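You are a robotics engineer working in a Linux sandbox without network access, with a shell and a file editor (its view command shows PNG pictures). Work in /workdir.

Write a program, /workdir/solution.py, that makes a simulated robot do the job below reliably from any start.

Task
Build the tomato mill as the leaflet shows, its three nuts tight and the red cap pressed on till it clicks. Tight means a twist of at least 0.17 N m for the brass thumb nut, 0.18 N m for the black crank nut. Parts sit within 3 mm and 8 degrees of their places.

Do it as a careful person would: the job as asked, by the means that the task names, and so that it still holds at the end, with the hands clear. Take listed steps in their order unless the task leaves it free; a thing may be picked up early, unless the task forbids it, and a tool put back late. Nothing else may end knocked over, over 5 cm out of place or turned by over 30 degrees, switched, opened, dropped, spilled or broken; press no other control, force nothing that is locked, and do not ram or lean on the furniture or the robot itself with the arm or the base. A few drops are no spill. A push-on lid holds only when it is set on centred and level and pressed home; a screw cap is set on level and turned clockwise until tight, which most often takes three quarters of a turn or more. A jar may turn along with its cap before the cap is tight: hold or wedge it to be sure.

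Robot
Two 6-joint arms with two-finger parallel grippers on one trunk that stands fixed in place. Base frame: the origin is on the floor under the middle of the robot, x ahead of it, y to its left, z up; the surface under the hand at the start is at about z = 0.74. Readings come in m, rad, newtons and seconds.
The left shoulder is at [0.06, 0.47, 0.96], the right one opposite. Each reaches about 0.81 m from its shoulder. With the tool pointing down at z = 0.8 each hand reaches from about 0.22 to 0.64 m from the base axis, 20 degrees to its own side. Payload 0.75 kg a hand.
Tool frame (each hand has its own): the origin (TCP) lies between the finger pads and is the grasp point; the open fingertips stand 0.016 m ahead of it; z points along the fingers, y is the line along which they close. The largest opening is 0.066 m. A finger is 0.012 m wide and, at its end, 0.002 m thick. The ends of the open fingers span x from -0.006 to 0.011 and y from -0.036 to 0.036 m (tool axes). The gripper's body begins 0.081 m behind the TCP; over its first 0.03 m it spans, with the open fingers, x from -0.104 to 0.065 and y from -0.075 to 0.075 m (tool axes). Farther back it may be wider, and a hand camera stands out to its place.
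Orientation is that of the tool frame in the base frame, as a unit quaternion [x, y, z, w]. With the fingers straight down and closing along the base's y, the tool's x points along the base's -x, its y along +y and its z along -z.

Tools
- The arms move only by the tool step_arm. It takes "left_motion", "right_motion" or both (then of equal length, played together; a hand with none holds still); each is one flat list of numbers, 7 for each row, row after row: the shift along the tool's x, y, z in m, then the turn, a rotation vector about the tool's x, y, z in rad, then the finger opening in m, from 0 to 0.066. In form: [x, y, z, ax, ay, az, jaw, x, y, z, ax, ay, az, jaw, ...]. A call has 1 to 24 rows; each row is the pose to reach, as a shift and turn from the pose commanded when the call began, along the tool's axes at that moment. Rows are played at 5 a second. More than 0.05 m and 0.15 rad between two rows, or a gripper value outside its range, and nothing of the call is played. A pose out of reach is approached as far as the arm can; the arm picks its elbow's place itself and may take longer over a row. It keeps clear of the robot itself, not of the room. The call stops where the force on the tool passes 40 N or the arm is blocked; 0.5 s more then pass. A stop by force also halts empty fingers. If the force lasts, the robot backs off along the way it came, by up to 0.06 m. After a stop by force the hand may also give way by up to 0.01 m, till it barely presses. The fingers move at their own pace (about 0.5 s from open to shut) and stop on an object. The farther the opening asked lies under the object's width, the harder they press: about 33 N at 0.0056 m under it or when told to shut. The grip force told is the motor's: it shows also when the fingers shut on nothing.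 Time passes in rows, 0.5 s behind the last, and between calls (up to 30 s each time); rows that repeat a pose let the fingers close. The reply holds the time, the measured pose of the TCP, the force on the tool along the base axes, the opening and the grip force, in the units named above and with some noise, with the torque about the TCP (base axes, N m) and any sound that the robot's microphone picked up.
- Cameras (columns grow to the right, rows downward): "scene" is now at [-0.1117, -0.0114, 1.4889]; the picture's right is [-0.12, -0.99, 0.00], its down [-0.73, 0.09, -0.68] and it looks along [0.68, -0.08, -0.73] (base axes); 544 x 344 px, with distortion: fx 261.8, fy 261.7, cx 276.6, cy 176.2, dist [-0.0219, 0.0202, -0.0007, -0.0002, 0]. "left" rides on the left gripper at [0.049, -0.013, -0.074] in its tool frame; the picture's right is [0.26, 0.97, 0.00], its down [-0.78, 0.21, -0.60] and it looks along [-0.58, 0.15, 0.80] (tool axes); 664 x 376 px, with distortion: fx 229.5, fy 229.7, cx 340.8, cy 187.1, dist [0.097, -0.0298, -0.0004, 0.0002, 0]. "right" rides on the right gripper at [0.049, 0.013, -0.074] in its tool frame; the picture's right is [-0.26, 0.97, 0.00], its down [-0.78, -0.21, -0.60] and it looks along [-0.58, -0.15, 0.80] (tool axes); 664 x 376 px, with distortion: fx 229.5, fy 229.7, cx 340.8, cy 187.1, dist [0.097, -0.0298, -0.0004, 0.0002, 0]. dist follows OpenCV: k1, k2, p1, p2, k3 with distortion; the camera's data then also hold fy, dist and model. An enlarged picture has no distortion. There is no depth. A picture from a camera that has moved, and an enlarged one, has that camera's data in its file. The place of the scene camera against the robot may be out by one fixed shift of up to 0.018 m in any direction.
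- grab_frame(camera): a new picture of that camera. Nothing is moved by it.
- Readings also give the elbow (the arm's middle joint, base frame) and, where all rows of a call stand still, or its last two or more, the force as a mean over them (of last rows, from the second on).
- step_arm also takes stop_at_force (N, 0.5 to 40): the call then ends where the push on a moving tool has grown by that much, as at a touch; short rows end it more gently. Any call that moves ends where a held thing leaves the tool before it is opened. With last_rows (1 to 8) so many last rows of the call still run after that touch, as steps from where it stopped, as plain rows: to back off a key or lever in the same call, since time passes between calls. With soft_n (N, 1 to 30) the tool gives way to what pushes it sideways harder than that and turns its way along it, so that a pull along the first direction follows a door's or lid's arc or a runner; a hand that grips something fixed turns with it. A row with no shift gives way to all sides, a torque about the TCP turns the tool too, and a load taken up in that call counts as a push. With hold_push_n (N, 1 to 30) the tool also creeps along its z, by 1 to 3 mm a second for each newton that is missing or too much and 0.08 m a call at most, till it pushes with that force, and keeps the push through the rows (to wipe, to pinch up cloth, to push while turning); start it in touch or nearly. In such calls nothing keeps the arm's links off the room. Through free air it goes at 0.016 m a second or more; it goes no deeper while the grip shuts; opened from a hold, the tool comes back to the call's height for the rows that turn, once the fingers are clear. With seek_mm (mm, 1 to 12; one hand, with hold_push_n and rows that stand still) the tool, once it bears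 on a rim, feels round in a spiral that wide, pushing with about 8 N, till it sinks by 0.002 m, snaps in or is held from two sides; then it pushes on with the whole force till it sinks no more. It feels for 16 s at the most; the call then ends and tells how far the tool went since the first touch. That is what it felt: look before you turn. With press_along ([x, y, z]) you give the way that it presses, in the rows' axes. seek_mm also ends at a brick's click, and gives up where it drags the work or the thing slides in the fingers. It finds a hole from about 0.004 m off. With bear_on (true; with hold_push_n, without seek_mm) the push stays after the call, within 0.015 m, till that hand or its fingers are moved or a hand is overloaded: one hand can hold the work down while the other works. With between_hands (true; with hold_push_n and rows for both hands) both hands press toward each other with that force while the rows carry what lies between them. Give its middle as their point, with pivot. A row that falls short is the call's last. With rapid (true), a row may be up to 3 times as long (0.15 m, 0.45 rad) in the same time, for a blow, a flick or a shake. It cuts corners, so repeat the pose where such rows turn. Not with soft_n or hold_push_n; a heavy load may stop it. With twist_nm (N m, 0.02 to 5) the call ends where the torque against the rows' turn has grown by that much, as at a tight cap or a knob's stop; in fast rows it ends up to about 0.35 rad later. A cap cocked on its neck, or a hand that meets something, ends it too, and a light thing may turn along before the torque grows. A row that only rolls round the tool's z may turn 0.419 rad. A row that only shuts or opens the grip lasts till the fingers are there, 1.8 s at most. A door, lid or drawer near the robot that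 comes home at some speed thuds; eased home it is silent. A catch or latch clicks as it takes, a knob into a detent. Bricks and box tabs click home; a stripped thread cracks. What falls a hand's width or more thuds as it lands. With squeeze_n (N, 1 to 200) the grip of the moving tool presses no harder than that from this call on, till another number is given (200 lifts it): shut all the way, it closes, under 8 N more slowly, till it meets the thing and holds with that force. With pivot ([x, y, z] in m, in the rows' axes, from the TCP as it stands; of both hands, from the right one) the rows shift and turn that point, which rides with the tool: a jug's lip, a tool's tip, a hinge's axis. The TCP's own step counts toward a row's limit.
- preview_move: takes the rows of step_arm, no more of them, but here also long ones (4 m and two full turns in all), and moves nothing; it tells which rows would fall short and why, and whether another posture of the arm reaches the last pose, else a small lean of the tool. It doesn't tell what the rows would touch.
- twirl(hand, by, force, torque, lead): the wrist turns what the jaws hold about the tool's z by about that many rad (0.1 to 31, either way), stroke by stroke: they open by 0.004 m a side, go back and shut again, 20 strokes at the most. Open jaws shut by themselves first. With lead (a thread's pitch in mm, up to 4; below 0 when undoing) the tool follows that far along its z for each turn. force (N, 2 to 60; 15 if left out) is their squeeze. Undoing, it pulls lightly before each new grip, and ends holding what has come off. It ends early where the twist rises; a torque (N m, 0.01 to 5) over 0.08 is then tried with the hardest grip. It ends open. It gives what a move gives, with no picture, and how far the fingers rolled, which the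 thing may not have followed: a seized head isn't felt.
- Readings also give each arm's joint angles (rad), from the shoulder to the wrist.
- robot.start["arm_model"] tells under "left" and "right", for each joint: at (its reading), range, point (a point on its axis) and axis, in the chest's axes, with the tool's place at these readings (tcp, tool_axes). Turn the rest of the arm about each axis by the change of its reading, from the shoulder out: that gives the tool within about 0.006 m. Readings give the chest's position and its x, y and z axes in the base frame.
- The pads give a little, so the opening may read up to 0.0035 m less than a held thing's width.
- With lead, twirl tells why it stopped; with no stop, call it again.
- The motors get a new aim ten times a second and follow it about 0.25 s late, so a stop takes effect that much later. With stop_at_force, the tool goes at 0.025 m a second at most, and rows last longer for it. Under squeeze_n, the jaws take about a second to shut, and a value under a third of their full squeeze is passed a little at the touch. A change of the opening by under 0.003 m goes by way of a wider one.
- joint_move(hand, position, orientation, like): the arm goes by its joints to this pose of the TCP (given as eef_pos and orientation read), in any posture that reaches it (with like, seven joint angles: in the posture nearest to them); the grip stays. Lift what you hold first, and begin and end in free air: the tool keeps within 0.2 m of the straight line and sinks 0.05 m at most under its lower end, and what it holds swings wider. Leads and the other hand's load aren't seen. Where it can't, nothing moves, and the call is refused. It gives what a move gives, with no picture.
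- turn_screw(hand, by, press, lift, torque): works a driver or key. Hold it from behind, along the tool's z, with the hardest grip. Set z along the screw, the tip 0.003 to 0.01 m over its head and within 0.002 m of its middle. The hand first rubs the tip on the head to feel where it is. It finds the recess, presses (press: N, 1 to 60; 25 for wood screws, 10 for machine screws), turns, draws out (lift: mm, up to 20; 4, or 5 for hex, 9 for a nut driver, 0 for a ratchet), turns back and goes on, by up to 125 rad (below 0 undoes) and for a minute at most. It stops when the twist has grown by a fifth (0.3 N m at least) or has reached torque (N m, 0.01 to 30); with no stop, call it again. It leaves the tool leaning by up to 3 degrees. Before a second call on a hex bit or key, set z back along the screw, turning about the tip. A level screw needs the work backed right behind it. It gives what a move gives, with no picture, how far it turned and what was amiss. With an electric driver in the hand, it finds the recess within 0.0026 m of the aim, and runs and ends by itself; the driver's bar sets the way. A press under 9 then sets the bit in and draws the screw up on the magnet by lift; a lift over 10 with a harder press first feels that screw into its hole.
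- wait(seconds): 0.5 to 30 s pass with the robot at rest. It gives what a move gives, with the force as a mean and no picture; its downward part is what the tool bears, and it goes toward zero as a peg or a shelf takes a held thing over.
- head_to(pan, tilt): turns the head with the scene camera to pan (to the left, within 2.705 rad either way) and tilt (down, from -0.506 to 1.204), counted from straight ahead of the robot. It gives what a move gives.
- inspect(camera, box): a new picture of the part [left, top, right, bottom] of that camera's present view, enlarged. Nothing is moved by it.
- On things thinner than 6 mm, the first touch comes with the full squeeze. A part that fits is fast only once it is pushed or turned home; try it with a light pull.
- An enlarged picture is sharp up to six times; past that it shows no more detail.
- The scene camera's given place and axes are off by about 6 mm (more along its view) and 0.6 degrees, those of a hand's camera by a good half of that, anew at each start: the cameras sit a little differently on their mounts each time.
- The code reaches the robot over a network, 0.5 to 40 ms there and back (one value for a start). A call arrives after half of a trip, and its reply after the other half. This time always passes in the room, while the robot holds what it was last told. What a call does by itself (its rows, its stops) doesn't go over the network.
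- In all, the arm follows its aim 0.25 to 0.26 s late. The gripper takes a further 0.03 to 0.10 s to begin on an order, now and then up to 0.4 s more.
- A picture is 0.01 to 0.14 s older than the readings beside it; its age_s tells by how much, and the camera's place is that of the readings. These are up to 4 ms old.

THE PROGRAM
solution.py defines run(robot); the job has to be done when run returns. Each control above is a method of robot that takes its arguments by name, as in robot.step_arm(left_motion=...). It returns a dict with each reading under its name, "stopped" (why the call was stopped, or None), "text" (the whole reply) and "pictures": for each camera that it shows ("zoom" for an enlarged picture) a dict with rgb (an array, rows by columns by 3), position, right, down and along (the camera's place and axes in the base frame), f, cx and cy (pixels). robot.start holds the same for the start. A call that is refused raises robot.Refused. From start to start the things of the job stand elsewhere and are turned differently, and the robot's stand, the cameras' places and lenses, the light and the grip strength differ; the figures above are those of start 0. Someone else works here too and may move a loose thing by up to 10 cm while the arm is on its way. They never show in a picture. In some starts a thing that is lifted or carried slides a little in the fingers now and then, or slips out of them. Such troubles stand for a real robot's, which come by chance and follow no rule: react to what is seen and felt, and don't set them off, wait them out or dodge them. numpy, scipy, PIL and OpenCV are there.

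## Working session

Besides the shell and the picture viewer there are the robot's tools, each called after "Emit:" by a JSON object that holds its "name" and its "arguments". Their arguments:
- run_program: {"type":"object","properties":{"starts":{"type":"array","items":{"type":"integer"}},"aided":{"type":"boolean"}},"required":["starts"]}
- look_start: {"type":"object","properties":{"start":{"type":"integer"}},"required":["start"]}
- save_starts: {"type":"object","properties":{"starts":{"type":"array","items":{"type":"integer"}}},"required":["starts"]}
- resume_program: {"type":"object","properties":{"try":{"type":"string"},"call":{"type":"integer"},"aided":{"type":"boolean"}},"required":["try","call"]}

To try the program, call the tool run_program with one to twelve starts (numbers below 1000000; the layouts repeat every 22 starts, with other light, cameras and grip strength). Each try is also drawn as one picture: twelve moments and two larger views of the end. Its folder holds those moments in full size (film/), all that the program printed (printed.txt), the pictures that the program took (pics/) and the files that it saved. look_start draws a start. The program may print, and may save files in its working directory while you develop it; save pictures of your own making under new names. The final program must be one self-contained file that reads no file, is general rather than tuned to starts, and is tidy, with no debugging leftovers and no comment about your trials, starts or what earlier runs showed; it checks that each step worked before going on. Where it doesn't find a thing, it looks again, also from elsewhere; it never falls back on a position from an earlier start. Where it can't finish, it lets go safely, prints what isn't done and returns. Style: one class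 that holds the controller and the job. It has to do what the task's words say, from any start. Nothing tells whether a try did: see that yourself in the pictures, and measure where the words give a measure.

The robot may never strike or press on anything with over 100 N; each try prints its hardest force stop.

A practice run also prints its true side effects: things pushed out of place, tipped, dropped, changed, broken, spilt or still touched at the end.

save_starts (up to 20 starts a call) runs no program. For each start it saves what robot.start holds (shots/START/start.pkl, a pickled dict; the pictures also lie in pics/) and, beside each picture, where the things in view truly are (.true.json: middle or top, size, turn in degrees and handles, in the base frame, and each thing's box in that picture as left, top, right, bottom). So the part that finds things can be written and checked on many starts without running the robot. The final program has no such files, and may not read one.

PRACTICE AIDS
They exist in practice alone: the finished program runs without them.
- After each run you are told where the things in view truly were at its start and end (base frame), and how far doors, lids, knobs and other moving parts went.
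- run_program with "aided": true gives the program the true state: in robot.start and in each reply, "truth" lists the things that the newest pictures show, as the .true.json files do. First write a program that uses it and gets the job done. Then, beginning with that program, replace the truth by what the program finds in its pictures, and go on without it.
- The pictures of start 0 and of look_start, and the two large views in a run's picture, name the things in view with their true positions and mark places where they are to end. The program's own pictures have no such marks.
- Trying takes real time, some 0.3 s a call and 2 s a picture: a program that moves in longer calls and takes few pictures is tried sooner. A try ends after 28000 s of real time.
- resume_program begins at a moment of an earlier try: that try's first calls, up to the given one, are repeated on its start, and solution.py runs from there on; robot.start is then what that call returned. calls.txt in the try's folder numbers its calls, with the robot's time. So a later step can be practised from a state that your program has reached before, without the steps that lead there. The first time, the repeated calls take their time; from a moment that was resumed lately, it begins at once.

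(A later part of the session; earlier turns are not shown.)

```bash
cd /workdir && grep '##' runs/032_start24/log.txt | cut -c1-200; cat src/k_hands.py
```

```text
 822 1201.3 ## start d 3 crank 84 nut 33 twist -0.10 F [-1.8 -1.2 -0.8] Fo [-0.9  1.1  1.6]
 829 1209.9 ## turn -0.70 (-0.70) push 0 d -8 crank 83 nut 63 twist -0.09 F [-0.7  0.1  0.4] Fo [0.1 0.  1.3]
 831 1211.0 ## turn 0.15 (0.13) push 0 d -1 crank 83 nut 62 twist 0.09 F [2.2 1.7 0.5] Fo [-0.4  0.2  0.5]
 833 1213.4 ## turn 1.50 (1.50) push 0 d 8 crank 83 nut -14 twist 0.07 F [1.5 1.4 0.4] Fo [0.5 1.6 1.7]
 838 1218.3 ## turn -0.70 (-0.69) push 0 d -8 crank 83 nut 10 twist -0.13 F [-1.4 -1.1  0.8] Fo [-0.5  0.9  2.1]
 840 1219.4 ## turn 0.15 (0.13) push 0 d 0 crank 83 nut 10 twist 0.05 F [2.2 3.4 0.5] Fo [0.2 1.2 0.6]
 843 1222.8 ## turn 1.50 (1.48) push 8 d 6 crank 83 nut -68 twist 0.10 F [2.  1.2 8.1] Fo [0.  0.  0.8]
 851 1230.5 ## turn -0.70 (-0.70) push 0 d -7 crank 83 nut -41 twist -0.12 F [-1.8 -1.7  1.1] Fo [ 0.  -0.1  1.5]
 853 1231.5 ## turn 0.15 (0.13) push 0 d 0 crank 83 nut -42 twist 0.09 F [ 0.3 -0.1  2.2] Fo [0.  0.  2.1]
 856 1234.8 ## turn 1.50 (1.48) push 15 d 1 crank 83 nut -126 twist 0.10 F [ 0.1  0.6 10.5] Fo [0.1 0.2 1.2]
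 864 1246.4 ## turn 5.40 (5.38) push 0 d 9 crank 82 nut -65 twist 0.08 F [0.2 2.1 0.2] Fo [1.2 0.7 1.9]
 869 1257.2 ## turn 5.40 (5.38) push 0 d 9 crank 81 nut -10 twist 0.10 F [2.3 4.7 1.7] Fo [0.6 0.8 2.1]
 879 1273.6 ## turn 5.40 (5.39) push 0 d 9 crank 81 nut 45 twist 0.13 F [-0.5 -0.6  0.4] Fo [-0.1  0.1  1. ]
 884 1283.7 ## turn 5.40 (5.38) push 0 d 9 crank 81 nut 100 twist 0.11 F [-0.9 -0.1 -0.7] Fo [0.  1.3 0.9]
 891 1300.3 ## turn 5.40 (5.38) push 0 d 9 crank 81 nut 155 twist 0.07 F [ 1.7  1.3 -0.1] Fo [-0.2  0.5  1.6]
 897 1315.9 ## turn 5.40 (3.88) push 0 d 9 crank 83 nut -68 twist -0.18 F [2.4 2.8 1.2] Fo [-1.4  1.4  1.9]
 899 1317.5 ## SNUG
 905 1322.8 ## turn -0.25 (-0.24) push 0 d 9 crank 84 nut -54 twist -0.14 F [ 0.8  0.5 -0.9] Fo [-2.   1.5  0.4]
 907 1324.0 ## turn -0.25 (-0.25) push 0 d 9 crank 84 nut -40 twist -0.16 F [-2.8 -3.1 -0.8] Fo [-0.9  1.7  0.4]
 909 1325.2 ## turn -0.25 (-0.25) push 0 d 9 crank 84 nut -26 twist -0.12 F [-3.5 -5.  -0.2] Fo [-0.1  0.6  1. ]
 911 1326.4 ## turn -0.25 (-0.25) push 0 d 8 crank 83 nut -11 twist -0.07 F [-1.9 -2.7  0. ] Fo [-1.4 -0.3  0.3]
 913 1327.6 ## turn -0.25 (-0.25) push 0 d 8 crank 83 nut 3 twist -0.08 F [-2.8 -2.7  0.5] Fo [-1.2 -1.1  0.3]
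 915 1328.8 ## turn -0.25 (-0.25) push 0 d 8 crank 83 nut 18 twist -0.07 F [2.2 2.8 1.1] Fo [-0.3 -0.8  1.4]
 917 1330.0 ## turn -0.25 (-0.24) push 0 d 7 crank 83 nut 31 twist -0.07 F [-1.5 -0.6  0.7] Fo [-0.1 -0.6 -0.8]
 917 1330.0 ## again with push
 919 1331.1 ## turn 0.15 (0.13) push 0 d 8 crank 83 nut 24 twist 0.11 F [2.  2.2 0.4] Fo [-0.8 -0.3  0.5]
 922 1333.5 ## turn 0.50 (0.48) push 12 d 8 crank 83 nut -3 twist 0.12 F [-2.5 -3.2  6.7] Fo [ 0.  -0.7 -1.1]
 927 1337.3 ## turn 0.50 (0.48) push 12 d 8 crank 83 nut -31 twist 0.13 F [ 0.1 -1.2  8.1] Fo [ 0.8 -1.1 -0.9]
 932 1341.2 ## turn 0.50 (0.48) push 12 d 8 crank 83 nut -58 twist 0.17 F [ 2.9  3.4 11.7] Fo [ 0.3 -2.3 -0.1]
 937 1345.0 ## turn 0.50 (0.48) push 12 d 8 crank 83 nut -86 twist 0.23 F [-1.  -0.6  7.7] Fo [ 0.2 -1.8  0.1]
 939 1346.5 ## crank turned against the held nut
 943 1349.0 ## crank -0.1 d 8 crank 79 nut -82 twist -0.14 F [-1.7 -2.   0.7] Fo [ 0.1 -0.5 -2.5]
 949 1353.2 ## crank -0.2 d 9 crank 74 nut -76 twist -0.16 F [-0.8 -1.9  0.2] Fo [ 0.6  1.  -0.8]
 958 1359.4 ## crank -0.3 d 8 crank 69 nut -72 twist -0.17 F [-1.  -2.2  0. ] Fo [-1.3  1.2 -0.6]
 967 1366.2 ## crank 0.0 d 8 crank 79 nut -81 twist 0.06 F [-1.9 -1.8  0.7] Fo [ 4.9 -3.8 -3.4]
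 985 1384.8 ## tight d 9 crank 80 nut -144 twist 0.32 F [1.5 1.5 1.1] Fo [ 3.9 -4.  -4.4]
 987 1386.0 ## let go d 9 crank 80 nut -144 twist 0.07 F [ 1.6  0.3 -0.1] Fo [ 2.2 -2.8 -3.4]
    # ------------------------------------------------------------ taking and placing

    def take_hold(self, part, hand, grasp):
        """Closes a hand on a part, looking at it on the way."""
        arm = self.arms[hand]
        self.set_jaw(hand, grasp.opening)
        self.travel(hand, backed(part.pose @ grasp.pose))
        expected = part.pose
        if not self.observe(self.close_up(hand, part, 0.025), part, [0] + [TABLE_SLIP] * (not part.mounted)):
            raise Astray(part, 'is not where it was')
        if norm(twist(expected, part.pose)[:3]) > 0.008:
            raise Trouble('the %s lies a little elsewhere' % part.name)
        self.observe_all(self.snap(hand))
        self.glide(hand, backed(part.pose @ grasp.pose, 0.02))
        if not self.look_at(hand, part):
            raise Astray(part, 'is not where it was')
        self.settle(hand, backed(part.pose @ grasp.pose, 0.012), 4)
        self.glide(hand, part.pose @ grasp.pose, 0.004)
        self.settle(hand, part.pose @ grasp.pose, 2.5)
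        self.set_jaw(hand, 0)
        if not grasp.width - 0.005 < arm.opening < grasp.width + 0.004:
            raise Astray(part, 'is not between the fingers')

    def pick(self, part, hand, grasp):
        """Takes a part and lifts it."""
        arm = self.arms[hand]
        self.park(OTHER[hand])
        self.take_hold(part, hand, grasp)
        # Closing centres the part between the pads and turns a flat one along them.
        part.source, lift = part.pose, SEATS[part.name].clear * MM if part.mounted else LIFT
        seen, planned = inv(self.tool(hand)) @ part.pose, inv(grasp.pose)
        move = twist(planned @ shift(apply(grasp.pose, PADS)), seen @ shift(apply(grasp.pose, PADS)))
        part.hand, part.in_hand, part.mounted = hand, nudged(planned, move * [1, 0, 1, 0, 1, 0], PADS), False
        arm.held = part
        self.forget(part.slot, HELD_DOUBTS[0])
        if part.kind == 'hopper':
            # Its own hand's camera sees the round rim alone, not how far round the tabs are.
            axis = part.in_hand[:3, 2]
            turn = np.radians(3) * np.r_[np.cross(axis, PADS - part.in_hand[:3, 3]), axis]
            self.covariance[part.slot, part.slot] += np.outer(turn, turn)
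        self.glide(hand, shift(lift * Z) @ self.tool(hand), 0.006)
        self.look_at_held(hand)

    def haul(self, hand, by):
        """Slides what the hand has hold of over the table, bearing some of its weight; gives the way it has come."""
        arm, start, width = self.arms[hand], self.tool(hand), self.arms[hand].opening
        come, pull = np.zeros(3), 4.0
        for _ in range(30):
            way = unit(by - come)
            q = self.joints(hand, shift(come + 0.008 * way) @ start)
            if q is None or (by - come) @ unit(by) < 0.005 or pull > 24 or arm.opening < width - 0.003:
                break
            aim = self.aim_for(hand, q, np.sign(q - arm.q), pull * way + min(6 + 0.5 * pull, 14) * Z)
            aim[0] = np.clip(aim[0], arm.q[0] - WAIST_LEAD, arm.q[0] + WAIST_LEAD)
            self.lead(hand, list(np.linspace(arm.aim, aim, 3)[1:]))
            last, come = come, (self.tool(hand) - start)[:3, 3] * [1, 1, 0]
            pull += np.interp((come - last) @ way, (0.003, 0.008, 0.02), (2, 0, -2))
        self.relax(hand)
        return (self.tool(hand) - start)[:3, 3] * [1, 1, 0]

    def let_go(self, hand, opening):
        arm = self.arms[hand]
        arm.held.hand, arm.held = None, None
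        self.set_jaw(hand, opening)

    def withdraw(self, hand):
        self.glide(hand, backed(self.tool(hand)), 0.007)

    def look_at_held(self, hand):
        """Measures how the part sits in the fingers; gives the picture."""
        part = self.arms[hand].held
        picture = self.close_up(hand, part)
        if not self.observe(picture, part, HELD_DOUBTS):
            raise Trouble('the %s does not show in the fingers' % part.name)
        return picture

    def holding(self, hand, T):
        """The tool's pose that gives its part the pose T."""
        return T @ inv(self.arms[hand].held.in_hand)

    def put_down(self, hand, target, opening):
        """Sets the held part down on the table."""
        part = self.arms[hand].held
        self.travel(hand, self.holding(hand, shift(LIFT * Z) @ target))
        self.look_at_held(hand)
        self.glide(hand, self.holding(hand, shift(0.003 * Z) @ target), 0.006)
        self.glide(hand, self.holding(hand, shift(-0.0025 * Z) @ target), 0.002, free=False)
        self.let_go(hand, opening)
        self.lay(part, part.pose, 2)
        self.withdraw(hand)
        if not self.look_at(hand, part):
            raise Astray(part, 'did not stay where it was put')

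    def seat(self, part):
        """The pose in which a part belongs in the mill."""
        seat = SEATS[part.name]
        support = self.parts[seat.support].pose
        if seat.support == 'crank':
            return support @ shift(np.array(seat.place) * MM)
        yaw, along = heading(support[:3, 0]), heading(self.parts['stand'].pose[:3, 0])
        yaw = {'rotor': along, 'crank': along + wrap(yaw - along, np.pi / 2)}.get(part.kind, yaw)
        return pose(rot_z(yaw), support[:3, 3] + rot_z(yaw) @ np.array(seat.place) * MM)

    def look_at_seat(self, hand):
        """Measures the held part and the mill beneath it from both hands, and a large part from the head too."""
        part = self.arms[hand].held
        self.observe_mill(self.look_at_held(hand))
        for camera in ['scene'] * (KINDS[part.kind].radius > 0.05) + [OTHER[hand]]:
            picture = self.close_up(camera, part, 0.02)
            self.observe_mill(picture)
            self.observe(picture, part, [0] + HELD_DOUBTS[1:2])

    def height(self, part):
        """How far the highest of a part's mating points is above its place."""
        points = np.array(SEATS[part.name].points) * MM
        return (apply(part.pose, points) - points)[:, 2].max() - self.seat(part)[2, 3]

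    def mating(self, part):
        """A held part's mating points in the tool's frame."""
        return apply(part.in_hand, np.array(SEATS[part.name].points) * MM)

    def offset(self, hand, goal):
        """How far the worst of the held part's mating points lies to the side of its way in."""
        points = self.mating(self.arms[hand].held)
        return norm((apply(goal(0), points) - apply(self.tool(hand), points))[:, :2]).max()

    def approach(self, hand, turn):
        """Carries the held part over the mill and posts the other hand's camera; gives its goal by height."""
        part, other, stand = self.arms[hand].held, OTHER[hand], self.parts['stand']

        def goal(height, aside=np.zeros(3), yaw=0.0):
            return self.holding(hand, shift(aside) @ self.seat(part) @ turn @ spin(yaw) @ shift(height * Z))

        seat, kind = SEATS[part.name], KINDS[part.kind]
        self.travel(hand, goal(seat.clear * MM))
        outcomes = [self.observe_mill(self.head_view())]
        focus = apply(self.seat(part), ((seat.entry + seat.points[0][2] / 2) * MM + kind.height / 2 - 0.02) * Z)
        self.post_camera(other, part, focus, 0.5 if kind.radius > 0.05 else 0.3)
        outcomes.append(self.observe_mill(self.snap(other, apply(stand.pose, 0.11 * Z), 0.13)))
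        outcomes.append(self.observe_mill(self.snap(hand)))
        if not any(any(outcome.values()) for outcome in outcomes):
            raise Astray(stand, 'is not where it was')
        self.look_at_seat(hand)
        return goal

    def hover(self, hand, goal):
        """Brings the held part just over its seat, looks once more, and sets the shoulder going downward."""
        arm = self.arms[hand]
        height = (SEATS[arm.held.name].entry + 7) * MM
        self.glide(hand, goal(height), 0.005)
        self.look_at_seat(hand)
        self.settle(hand, goal(height), 2.5, self.mating(arm.held))
        level = (arm.held.pose - self.seat(arm.held))[2, 3]
        slack = (self.aim_for(hand, arm.q, SHOULDER) - arm.aim) @ SHOULDER
        for step in max(slack, 0.004), 0.004:
            self.steer(hand, [goal(level)], self.mating(arm.held), step * SHOULDER, True)

    def feel_round(self, hand, goal, radius):
        """Lets the held part circle and turn a little on what it bears on."""
        part = self.arms[hand].held
        level, turn = (part.pose - self.seat(part))[2, 3], {'hopper': 6, 'bridge': 6, 'crank': 30}.get(part.kind, 0)
        sizes = radius * np.r_[np.linspace(0.3, 1, 12), 1, 1, 1, 0.7, 0.3, 0]
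        self.steer(hand, [goal(level, size * rot_z(0.85 * i)[0], turn * size * np.sin(1.3 * i))
                          for i, size in enumerate(sizes)], self.mating(part))

    def sink(self, hand, goal):
        """Lowers the held part till it bears, and feels round as long as that is short of its place."""
        arm = self.arms[hand]
        part, seat, free = arm.held, SEATS[arm.held.name], arm.force[2]
        aimed, felt_at, felt, waited = (part.pose - self.seat(part))[2, 3], np.inf, 0, 0
        while True:
            level, points = (part.pose - self.seat(part))[2, 3], self.mating(part)
            bearing = arm.force[2] - free > TOUCH and level - aimed > 0.003 or level - aimed > LEAD
            felt = felt if felt_at - level < 0.0015 else 0
            if level < -0.003 or bearing and (level < seat.floor * MM or felt == 3):
                return
            if bearing:
                felt_at, felt = level, felt + 1
                self.feel_round(hand, goal, (1.1 + felt) * MM)
                continue
            wait = -0.5 < level / MM - seat.entry < 3.5 and self.offset(hand, goal) > 0.6 * MM and waited < 5
            J = jacobian(hand, arm.q + arm.error[:6])
            if level / MM > seat.entry - 3:
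                # The shoulder alone lowers the part almost straight, whenever it breaks free.
                drop = 0 if wait else 1.5 * MM
                step = SHOULDER * -drop / (lever(self.tool(hand)[:3, 3], part.pose[:3, 3]) @ J)[2, 1]
            else:
                drop = 3 * MM if level / MM > seat.floor + 2 else 2 * MM
                step = np.linalg.solve(J, -drop * np.eye(6)[2])
            aimed, waited = aimed - drop, waited + wait
            self.steer(hand, [goal(level)], points, step, level / MM > seat.entry + 0.5)

    def insert(self, hand, goal):
        """Lowers the held part into its place, till the cameras see it there."""
        part = self.arms[hand].held
        seat = SEATS[part.name]
        for tries in range(4):
            self.hover(hand, goal)
            for _ in range(2):
                self.sink(hand, goal)
                self.jostle()
                self.look_at_seat(hand)
                height, aside = self.height(part) / MM, self.offset(hand, goal) / MM
                if height < seat.floor + 0.5 and aside < seat.aside + 0.4 * tries:
                    return
                self.relax(hand)
                if height > seat.entry - 3 or aside > min(seat.aside, 3):
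                    break
            self.glide(hand, shift(max(seat.entry + 3 - height, 0) * MM * Z) @ self.tool(hand), 0.005)
        raise Trouble('the %s does not go into its place' % part.name)

    def release(self, hand, opening, height=0.0):
        """Lets go of a part that has gone into its place, or onto its thread at some height."""
        part = self.arms[hand].held
        self.relax(hand)
        self.let_go(hand, opening)
        seat = self.seat(part)
        part.pose, part.mounted = seat @ shift(height * Z) @ spin(heading(part.pose[:3, 0]) - heading(seat[:3, 0])), True
        self.tie(part, self.parts[SEATS[part.name].support], SEAT_DOUBT + spread(2, 2, 0, 0, 0, 0) * (part.kind == 'bowl'))

    def sits(self, part):
        """Whether the cameras show a part in its place."""
        views = [self.close_up(camera, part, 0.02) for camera in ('scene', *SIDE)]
        seen = [self.observe_mill(picture)[part.name] for picture in views]
        if seen.count(True) <= seen.count(False):
            if not any([self.observe(picture, part, [0, LOOSE_DOUBT]) for picture in views]):
                raise Astray(part, 'does not show in its place')
        seat, place = SEATS[part.name], self.seat(part)
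        points = np.array(seat.points) * MM
        aside = min(norm((apply(part.pose, points) - apply(place @ turn, points))[:, :2]).max() for turn in spins(np.pi))
        return aside < min(seat.aside + 0.8, 5) * MM and self.height(part) < 0.003 and angle(part.pose[:3, 2], Z) < 0.12

    def over_nut(self, hand, part):
        """The tool's pose round a nut, pointing straight down and rolled as it is."""
        R = self.tool(hand)[:3, :3]
        return pose(rot(np.cross(R[:, 2], -Z)) @ R, part.pose[:3, 3] + NUT_GRASP * Z)

    def start_nut(self, hand, rolls):
        """Gives the held nut its first turn under a light push and lets go of it on its thread."""
        part = self.arms[hand].held
        self.roll(hand, rolls[1], 0, twist_nm=0.15)
        self.jostle()
        self.look_at_seat(hand)
        if self.height(part) > SEATS[part.name].floor * MM:
            raise Trouble('the %s does not take its thread' % part.name)
        self.release(hand, NUT_OPENING, self.height(part))

    def tighten(self, hand, limit):
        """Turns a nut in small steps, till it bears the twist wanted or the fingers begin to roll off it.

        Gives the greatest twist that it has borne."""
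        arm = self.arms[hand]
        roll, borne = SIDE[hand] * arm.aim[5] + 0.1, 0.0
        self.roll(hand, roll, NUT_OPENING)
        friction = arm.twist
        self.roll(hand, roll, 0)
        start, width = self.tool(hand), arm.opening
        for roll in np.arange(roll + 0.12, limit + 0.12, 0.12)[:16]:
            self.unhindered(hand, self.roll(hand, roll, 0))
            borne = max(borne, arm.twist - friction)
            if borne > TIGHT or norm((self.tool(hand) - start)[:2, 3]) > 0.003 or arm.opening < width - 0.0015:
                break
        return borne

    def screw(self, part, hand, rolls):
        """Runs a nut down its thread in strokes between two rolls, and tightens it."""
        arm, snug, borne = self.arms[hand], self.height(part) < 0, [0.0]
        for _ in range(int(80 / np.ptp(rolls)) + 6):
            self.roll(hand, rolls[0], NUT_OPENING)
            if not self.observe(self.close_up(hand, part), part, THREAD_DOUBTS):
                raise Astray(part, 'does not show on its thread')
            self.settle(hand, self.over_nut(hand, part), 2.5)
            start = SIDE[hand] * arm.q[5]
            if snug:
                borne.append(self.tighten(hand, rolls[1]))
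                snug = borne[-1] > 0.07
            else:
                pace = 0.41 if self.height(part) > 0.0018 else 0.2
                if self.roll(hand, rolls[1], 0, pace, twist_nm=0.08)['stopped']:
                    self.relax(hand)
                    snug = True
            part.pose = shift(-Z * PITCH * (SIDE[hand] * arm.q[5] - start) / (2 * np.pi)) @ part.pose
            # Fingers that roll off early still prove the twist, if they have reached it twice.
            if borne[-1] > TIGHT or sorted(borne)[-2:][0] > 0.8 * TIGHT:
                self.set_jaw(hand, NUT_OPENING)
                self.jostle()
                return
        raise Trouble('the %s does not get tight' % part.name)

    def press(self, hand):
        """Pushes the held cap down harder and harder till it snaps on."""
        arm = self.arms[hand]
        q, free, way = arm.q, arm.force[2], np.sign(-jacobian(hand, arm.q)[2].round(1))
        for push in range(6, 45, 3):
            if self.sound == 'snap' or arm.force[2] - free > 25:
                break
            self.unhindered(hand, self.send(hand, [self.aim_for(hand, q, way, -push * Z)]))
        self.jostle()
        if self.sound != 'snap':
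            raise Trouble('the cap does not click')
```

```bash
cd /workdir && cat src/j_move.py src/e_tables.py
```

```text
    # ------------------------------------------------------------ moving

    def drive_terms(self, hand, q, way, push=np.zeros(3)):
        loads = self.loads(hand, q, push)
        return np.c_[loads, np.ones(6), way * (1 + 0.36 * np.abs(loads))]

    def aim_for(self, hand, q, way, push=np.zeros(3)):
        """The aim that brings the joints to the readings q: it lies beyond by the sag and the friction."""
        return q + (self.drive_terms(hand, q, way, push) * self.arms[hand].drive).sum(axis=1)

    def send(self, hand, aims, **options):
        """Plays one row for each aim of the joints."""
        arm = self.arms[hand]
        for i in range(0, len(aims), 24):
            back = inv(forward(hand, arm.aim))
            steps = [back @ forward(hand, aim) for aim in aims[i:i + 24]]
            rows = [float(value) for T in steps for value in (*T[:3, 3], *rotvec(T[:3, :3]), arm.jaw)]
            try:
                reply = self.read(self.robot.step_arm(**{hand + '_motion': rows}, **options))
            except self.robot.Refused as refusal:
                raise Trouble('the %s arm refused to move: %s' % (hand, refusal))
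            arm.aim = arm.q if reply['stopped'] else aims[i:i + 24][-1]
            if reply['stopped']:
                break
        return reply

    def lead(self, hand, aims, free=False):
        """Goes through aims in rows that are short enough. In free air a flick of the roll frees the wrist at the end."""
        rows = [self.arms[hand].aim]
        for aim in aims + ([aims[-1] - FLICK, aims[-1] + FLICK, aims[-1]] if free else []):
            step = twist(forward(hand, rows[-1]), forward(hand, aim))
            rows += list(np.linspace(rows[-1], aim, int(max(norm(step[:3]) / 0.046, norm(step[3:]) / 0.14)) + 2)[1:])
        return self.send(hand, rows[1:])

    def play(self, hand, path, free=True):
        """Leads a hand through a list of joint readings."""
        arm = self.arms[hand]
        first, steps = arm.q, np.diff([arm.q] + path, axis=0)
        ways = np.sign(steps) * (np.abs(steps) > 2e-4)
        reply = self.lead(hand, [self.aim_for(hand, q, way) for q, way in zip(path, ways)], free)
        if free and not reply['stopped'] and arm.force[2] < BEARING:
            self.learn_drive(hand, ways[-1], np.abs(arm.q - first) < 4e-4)
        return reply

    def learn_drive(self, hand, way, stuck):
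        """Refines the sag and friction of the wrist and of each moved joint from how far they lie short of their aim."""
        arm = self.arms[hand]
        terms, lag = self.drive_terms(hand, arm.q, way), arm.aim - arm.q + way * stuck * ~WRIST * 1.5e-3
        for j in np.flatnonzero(WRIST | (way != 0)):
            doubt = arm.drive_doubt[j] + DRIVE_DRIFT
            gain = doubt @ terms[j] / (terms[j] @ doubt @ terms[j] + DRIVE_NOISE ** 2)
            arm.drive[j] += gain * np.clip(lag[j] - terms[j] @ arm.drive[j], -0.008, 0.008)
            arm.drive_doubt[j] = doubt - np.outer(gain, terms[j] @ doubt)
        arm.drive[:, 2] = np.clip(arm.drive[:, 2], 0, 0.012)

    def renew_aim(self, hand):
        """Sets the robot's command to the aim again; a touch or a limit may have shifted it unnoticed."""
        aim = self.arms[hand].aim
        T = forward(hand, aim)
        with suppress(self.robot.Refused):
            self.read(self.robot.joint_move(hand=hand, position=T[:3, 3].tolist(), like=np.insert(aim, 2, 0).tolist(),
                                            orientation=Rotation.from_matrix(T[:3, :3]).as_quat().tolist()))

    def in_steps(self, hand, corners, pace):
        """Joint readings along straight joint moves between corners, with the tool at most pace apart."""
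        path = []
        for a, b in zip(corners, corners[1:]):
            T = [forward(hand, q) for q in np.linspace(a, b, 4)]
            steps = np.array([twist(A, B) for A, B in zip(T, T[1:])])
            path += list(np.linspace(a, b, int(3 * max(norm(steps[:, :3]).max() / pace,
                                                       norm(steps[:, 3:]).max() / 0.13)) + 2)[1:])
        return path

    def unhindered(self, hand, reply):
        if reply['stopped']:
            raise Trouble('the %s arm was stopped: %s' % (hand, reply['stopped']))
        return reply

    def run_through(self, hand, path, free=True):
        """Plays a path that should meet nothing."""
        return self.unhindered(hand, self.play(hand, path, free))

    def follow(self, hand, corners):
        self.run_through(hand, self.in_steps(hand, corners, 0.025 if self.arms[hand].held else 0.04), False)
        self.renew_aim(hand)

    def reachable(self, hand, T):
        q = self.joints(hand, T)
        if q is None:
            raise Trouble('the %s arm cannot reach %s' % (hand, T[:3, 3].round(3)))
        return q

    def travel(self, hand, goal):
        """Takes the tool to a pose by a planned way, with the other arm out of the way."""
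        self.follow(hand, self.route(hand, self.reachable(hand, goal)))

    def park(self, hand):
        if np.abs(self.arms[hand].q - PARKED).max() > 0.1:
            self.follow(hand, self.route(hand, PARKED))

    def post_camera(self, hand, part, focus, least_dip):
        self.set_jaw(hand, OPEN)
        self.follow(hand, self.route(hand, self.choose_lookout(hand, part, focus, least_dip)))

    def line(self, hand, goal, pace):
        """Joint readings that lead the tool straight to a pose."""
        start = self.tool(hand)
        way = twist(start, goal)
        count = int(max(norm(way[:3]) / pace, norm(way[3:]) / 0.08)) + 1
        return [self.reachable(hand, nudged(start, way * (i + 1) / count)) for i in range(count)]

    def glide(self, hand, goal, pace=0.01, free=True):
        return self.run_through(hand, self.line(hand, goal, pace), free)

    def loosen(self, hand):
        """Rocks every joint a little, which teaches the controller their friction."""
        for sign in (1, 1, -1, -1, 1, -1):
            self.play(hand, [self.arms[hand].q + sign * 0.012 * np.array([1, 1, -1, 1, 1, 1])])

    def miss(self, hand, goal, points):
        """How far the tool is off a goal, in units of the finest steps, and how the joints change that.

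        It is counted at points given in the tool's frame, and as a turn."""
        T = self.tool(hand)
        A = np.vstack([lever(T[:3, 3], p)[:3] / FINE[:3, None] / len(points) ** 0.5 for p in apply(T, points)]
                      + [np.eye(6)[3:] / FINE[3:, None]])
        return A @ twist(T, goal), A @ jacobian(hand, self.arms[hand].q + self.arms[hand].error[:6])

    def correction(self, hand, goal, points):
        """Joint readings nearer to a goal; small errors are left to the wrist, which sticks the least."""
        miss, J = self.miss(hand, goal, points)
        options = []
        for large in product((0, 1), repeat=3):
            used = J * [*large, 1, 1, 1]
            step = np.linalg.solve(used.T @ used + 400 * np.eye(6), used.T @ miss)
            options.append((norm(miss - used @ step) ** 2 + 2.5 * sum(large), self.arms[hand].q + step))
        return min(options, key=lambda option: option[0])[1]

    def settle(self, hand, goal, slack, points=(PADS,), free=True):
        """Brings the tool to a nearby pose, within slack times the finest steps it can make."""
        for tries in range(7):
            if np.abs(self.miss(hand, goal, points)[0]).max() < slack:
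                return
            if free and self.arms[hand].force[2] > BEARING:
                goal = shift(MM * Z) @ goal
            if free and tries == 3:
                self.renew_aim(hand)
            self.run_through(hand, [self.correction(hand, goal, points)], free)

    def steer(self, hand, goals, points, step=np.zeros(6), free=False):
        """The aims of the large joints go on by a step, and the wrist leads the tool through nearby goals."""
        arm, aims = self.arms[hand], []
        last, gain = arm.q, 0.7 if len(goals) == 1 else 1.0
        for goal in goals:
            miss, J = self.miss(hand, goal, points)
            turn = np.linalg.solve(J[:, 3:].T @ J[:, 3:] + 400 * np.eye(3), J[:, 3:].T @ miss)
            q = arm.q + step + np.r_[0, 0, 0, gain * turn]
            aims.append(np.where(WRIST, self.aim_for(hand, q, np.clip((q - last) / 0.002, -1, 1)), arm.aim + step))
            last = q
        self.unhindered(hand, self.lead(hand, aims, free))
        if free:
            self.learn_drive(hand, np.zeros(6), False)

    def relax(self, hand):
        """Takes the push out of an arm."""
        self.play(hand, [self.arms[hand].q], False)
        self.renew_aim(hand)

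    def roll(self, hand, to, jaw, pace=0.41, **options):
        """Sets the fingers, then turns only the last joint, clockwise as the angle rises."""
        arm = self.arms[hand]
        arm.jaw, to = jaw, SIDE[hand] * to
        rolls = np.linspace(arm.aim[5], to, int(abs(to - arm.aim[5]) / pace) + 2)
        return self.send(hand, [np.r_[arm.aim[:5], roll] for roll in rolls], **options)

    def set_jaw(self, hand, opening):
        self.arms[hand].jaw = float(np.clip(opening, 0, OPEN))
        return self.send(hand, [self.arms[hand].aim])
# ---------------------------------------------------------------- what is known beforehand

PARTS = {'stand': 'stand', 'bowl': 'bowl', 'hopper': 'hopper', 'sieve': 'sieve', 'rotor': 'rotor',
         'bridge': 'bridge', 'first brass nut': 'brass', 'second brass nut': 'brass', 'crank': 'crank',
         'black nut': 'black', 'grip': 'grip', 'cap': 'cap'}

# turn: the angle after which a part looks the same again, 0 for a round one; weight in N.
Kind = namedtuple('Kind', 'radius half_width height middle turn weight colour')
KINDS = {
    'stand': Kind(0.122, 0.068, 0.158, 0.0, np.pi, 0.0, 'green'),
    'bowl': Kind(0.061, 0.061, 0.052, 0.0, 0.0, 2.0, 'red'),
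    'hopper': Kind(0.107, 0.074, 0.066, 0.0, np.pi, 2.0, 'grey'),
    'sieve': Kind(0.047, 0.047, 0.020, 0.0, 0.0, 0.7, 'grey'),
    'rotor': Kind(0.045, 0.045, 0.092, 0.0, np.pi / 2, 0.8, 'grey'),
    'bridge': Kind(0.107, 0.014, 0.010, 0.0, np.pi, 1.0, 'green'),
    'crank': Kind(0.041, 0.011, 0.055, 0.028, 2 * np.pi, 0.5, 'green'),
    'grip': Kind(0.013, 0.013, 0.036, 0.0, 0.0, 0.1, 'brown'),
    'brass': Kind(0.013, 0.013, 0.013, 0.0, 0.0, 0.2, 'yellow'),
    'black': Kind(0.014, 0.014, 0.014, 0.0, 0.0, 0.1, 'black'),
    'cap': Kind(0.009, 0.009, 0.014, 0.0, 0.0, 0.05, 'red'),
}

# How the small parts can topple, and where they are then taken: a point and the width there, in mm.
SIDEWAYS, UPSIDE_DOWN = rot_y(np.pi / 2), rot_y(np.pi)
FALLS = {'brass': [SIDEWAYS, UPSIDE_DOWN], 'black': [SIDEWAYS, UPSIDE_DOWN], 'cap': [SIDEWAYS, UPSIDE_DOWN],
         'grip': [SIDEWAYS], 'crank': [rot_y(1.72) @ rot_z(s * np.pi / 2) for s in (1, -1)],
         'rotor': [rot_y(1.92) @ rot_z(np.pi / 4 - 0.37)]}
WAISTS = {'brass': ((0, 0, 8.8), 24.9), 'black': ((0, 0, 8.8), 27.5), 'cap': ((0, 0, 8.6), 17.3),
          'grip': ((0, 0, 21), 25), 'crank': ((PIN, 0, 32), 8.9), 'rotor': ((0, 0, 60), 10.8)}

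# Ranges of redness, blueness and brightness, as logarithms against the table's wood.
COLOURS = {
    'green': ((-9, -0.25), (-9, 9), (-9, 9)),
    'red': ((0.36, 9), (-0.05, 9), (-9, 9)),
    'yellow': ((-0.1, 0.4), (-9, -0.38), (-9, 9)),
    'grey': ((-0.25, -0.02), (0.09, 9), (-0.9, 0.15)),
    'brown': ((0.1, 0.6), (-0.4, 0.2), (-9, -0.85)),
    'black': ((-0.25, 0.08), (0.05, 9), (-9, -0.65)),
    'white': ((-0.25, -0.04), (0.12, 9), (-0.35, 9)),
}
TABLE_AREA = np.array([[0.19, -0.72], [0.76, 0.68]])

# An arm's errors: joint offsets, joint flex per N m, shifts of its base and its tip, and a local rest.
ERROR_GROUPS = (6, 12, 15, 18)
ARM_DOUBT = np.diag(np.r_[np.radians([1, 1, 1, 2.5, 2.5, 2.5]), np.radians([0, 0.15, 0.3, 0.6, 0.6, 0]), [2 * MM] * 6,
                          [1.0 * MM] * 3, np.radians([0.18] * 3)] ** 2)
POSTURE_SCALE = np.array([1.0, 1.0, 1.0, 0.7, 0.7, 0.4])
HEAD_DOUBT = spread(10, 10, 10, 0.7, 0.7, 0.7)

# How far beyond a joint's reading its aim must lie: per N m of load, at rest, and against the friction.
DRIVE = np.array([[-13, 0, 4.5], [-2.7, 0, 3.3], [-3, 0, 3.4], [-14.5, 0, 0.6], [-11, 0, 0.6], [-20, -6, 0]]) * 1e-3
DRIVE_DOUBT = np.array([[0, 1, 1.5], [0.6, 2, 0.7], [0.6, 2, 0.7], [2, 1.5, 0], [2, 1.5, 0], [0, 2, 0]]) * 1e-3
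DRIVE_DRIFT, DRIVE_NOISE = np.diag([0, 0.9e-3, 0.05e-3]) ** 2, 2e-3
SHOULDER, WRIST, FLICK = np.eye(6)[1], np.arange(6) > 2, 0.026 * np.eye(6)[5]
FINE = np.array([0.3 * MM, 0.3 * MM, 0.6 * MM, 0.007, 0.007, 0.006])

# Where the right hand looks over the table from (the left one mirrors it): place, tilt, roll, lean.
SURVEY = [((0.28, -0.40, 1.03), 0.35, -0.4, 0.3), ((0.50, -0.36, 1.06), 0.1, -1.9, 0.0),
          ((0.56, -0.21, 1.08), 0.5, -2.6, 0.0), ((0.40, -0.20, 1.04), -0.1, -0.6, -0.4),
          ((0.32, -0.08, 1.04), 0.05, 0.9, 0.0), ((0.46, -0.04, 1.07), 0.5, 2.3, 0.2),
          ((0.34, -0.24, 1.06), 0.1, 0.3, 0.3)]
PARKED = np.array([-0.05, -0.55, 2.1, 0.0, 1.55, 0.0])


SHAPE_DOUBT = spread(0.2, 0.2, 0.3, 0.2, 0.2, 0.2)
HELD_DOUBTS = [spread(0.7, 0.4, 0.5, 0.4, 0.6, 0.4), spread(2, 0.6, 2, 3, 5, 2), spread(6, 1, 6, 8, 15, 5)]
TABLE_SLIP, MILL_SLIP, CRANK_TURN = spread(12, 12, 0, 0, 0, 8), spread(4, 4, 0, 0, 0, 2.5), spread(0, 0, 0, 0, 0, 9)
SEAT_DOUBT, LOOSE_DOUBT = spread(0.7, 0.7, 0.7, 0.5, 0.5, 1), spread(2, 2, 4, 3, 3, 5)
THREAD_DOUBTS = [spread(0.2, 0.2, 0.4, 0.2, 0.2, 0), spread(2, 2, 2, 1, 1, 0)]
CRANKED = ('crank', 'black', 'grip', 'cap')
PADS = np.array([0, 0, 9 * MM])
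LEAST_SHARE, LEAST_SCORE = 0.5, 0.35
TOUCH, BEARING, LEAD, WAIST_LEAD = 4.0, 8.0, 0.011, 0.095
PITCH, TIGHT, CRANK_PLAY = 1.0 * MM, 0.26, 0.16
ROLLS, NUT_OPENING, NUT_GRASP = np.linspace(-2.7, 2.7, 19), 0.038, 0.0205
RAISED = np.array([0, -0.08, 1.46, 0, 1.6, 0])

# Where each part goes, in mm: the part that it is placed by and its place on that one; the heights above that
# place at which it is clear of the mill, first meets something and counts as in; how far to the side it may then
# seem to be; the points that have to mate.
Seat = namedtuple('Seat', 'support place clear entry floor aside points', defaults=(6, [(0, 0, 0)]))
HOLES = np.array([(STUD, 0, 0), (-STUD, 0, 0)])
SEATS = {
    'bowl': Seat('stand', (0, 0, 14), 50, 4, 2.5, 1.5),
    'hopper': Seat('stand', (0, 0, 72.3), 60, 22.4, 3, points=HOLES + (0, 0, 63.3)),
    'sieve': Seat('hopper', (0, 0, 2.9), 85, 9, 2.5),
    'rotor': Seat('sieve', (0, 0, 4.1), 85, 16, 2.5, 15),
    'bridge': Seat('stand', (0, 0, 138.5), 55, 19.5, 3, points=HOLES),
    'first brass nut': Seat('stand', (STUD, 0, 147.7), 35, 10.3, 8.3),
    'second brass nut': Seat('stand', (-STUD, 0, 147.7), 35, 10.3, 8.3),
    'crank': Seat('rotor', (0, 0, 71.9), 45, 20.1, 2.5),
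    'black nut': Seat('rotor', (0, 0, 80.7), 35, 11.3, 9.3),
    'grip': Seat('crank', (PIN, 0, 8.8), 65, 46.1, 2.5),
    'cap': Seat('crank', (PIN, 0, 45.6), 30, 9.3, 3),
}


def built_place(name):
    """Where a part belongs in the stand's frame, with the crank along its x."""
    return np.array(SEATS[name].place) * MM + built_place(SEATS[name].support) if name in SEATS else np.zeros(3)


def workability(sites):
    """The reach that is to spare, for one or many poses of the stand.

    Each nut needs one arm straight above it, and the other arm has to get at the crank."""
    ranges = np.array([[norm((sites @ [x * MM, 0, 0, 1])[..., :2] - shoulder(hand)[:2]) for hand in SIDE]
                       for x in (0, STUD, -STUD)])
    return np.minimum(0.552 - ranges.min(axis=1).max(axis=0), 0.70 - ranges[0].max(axis=0))
```

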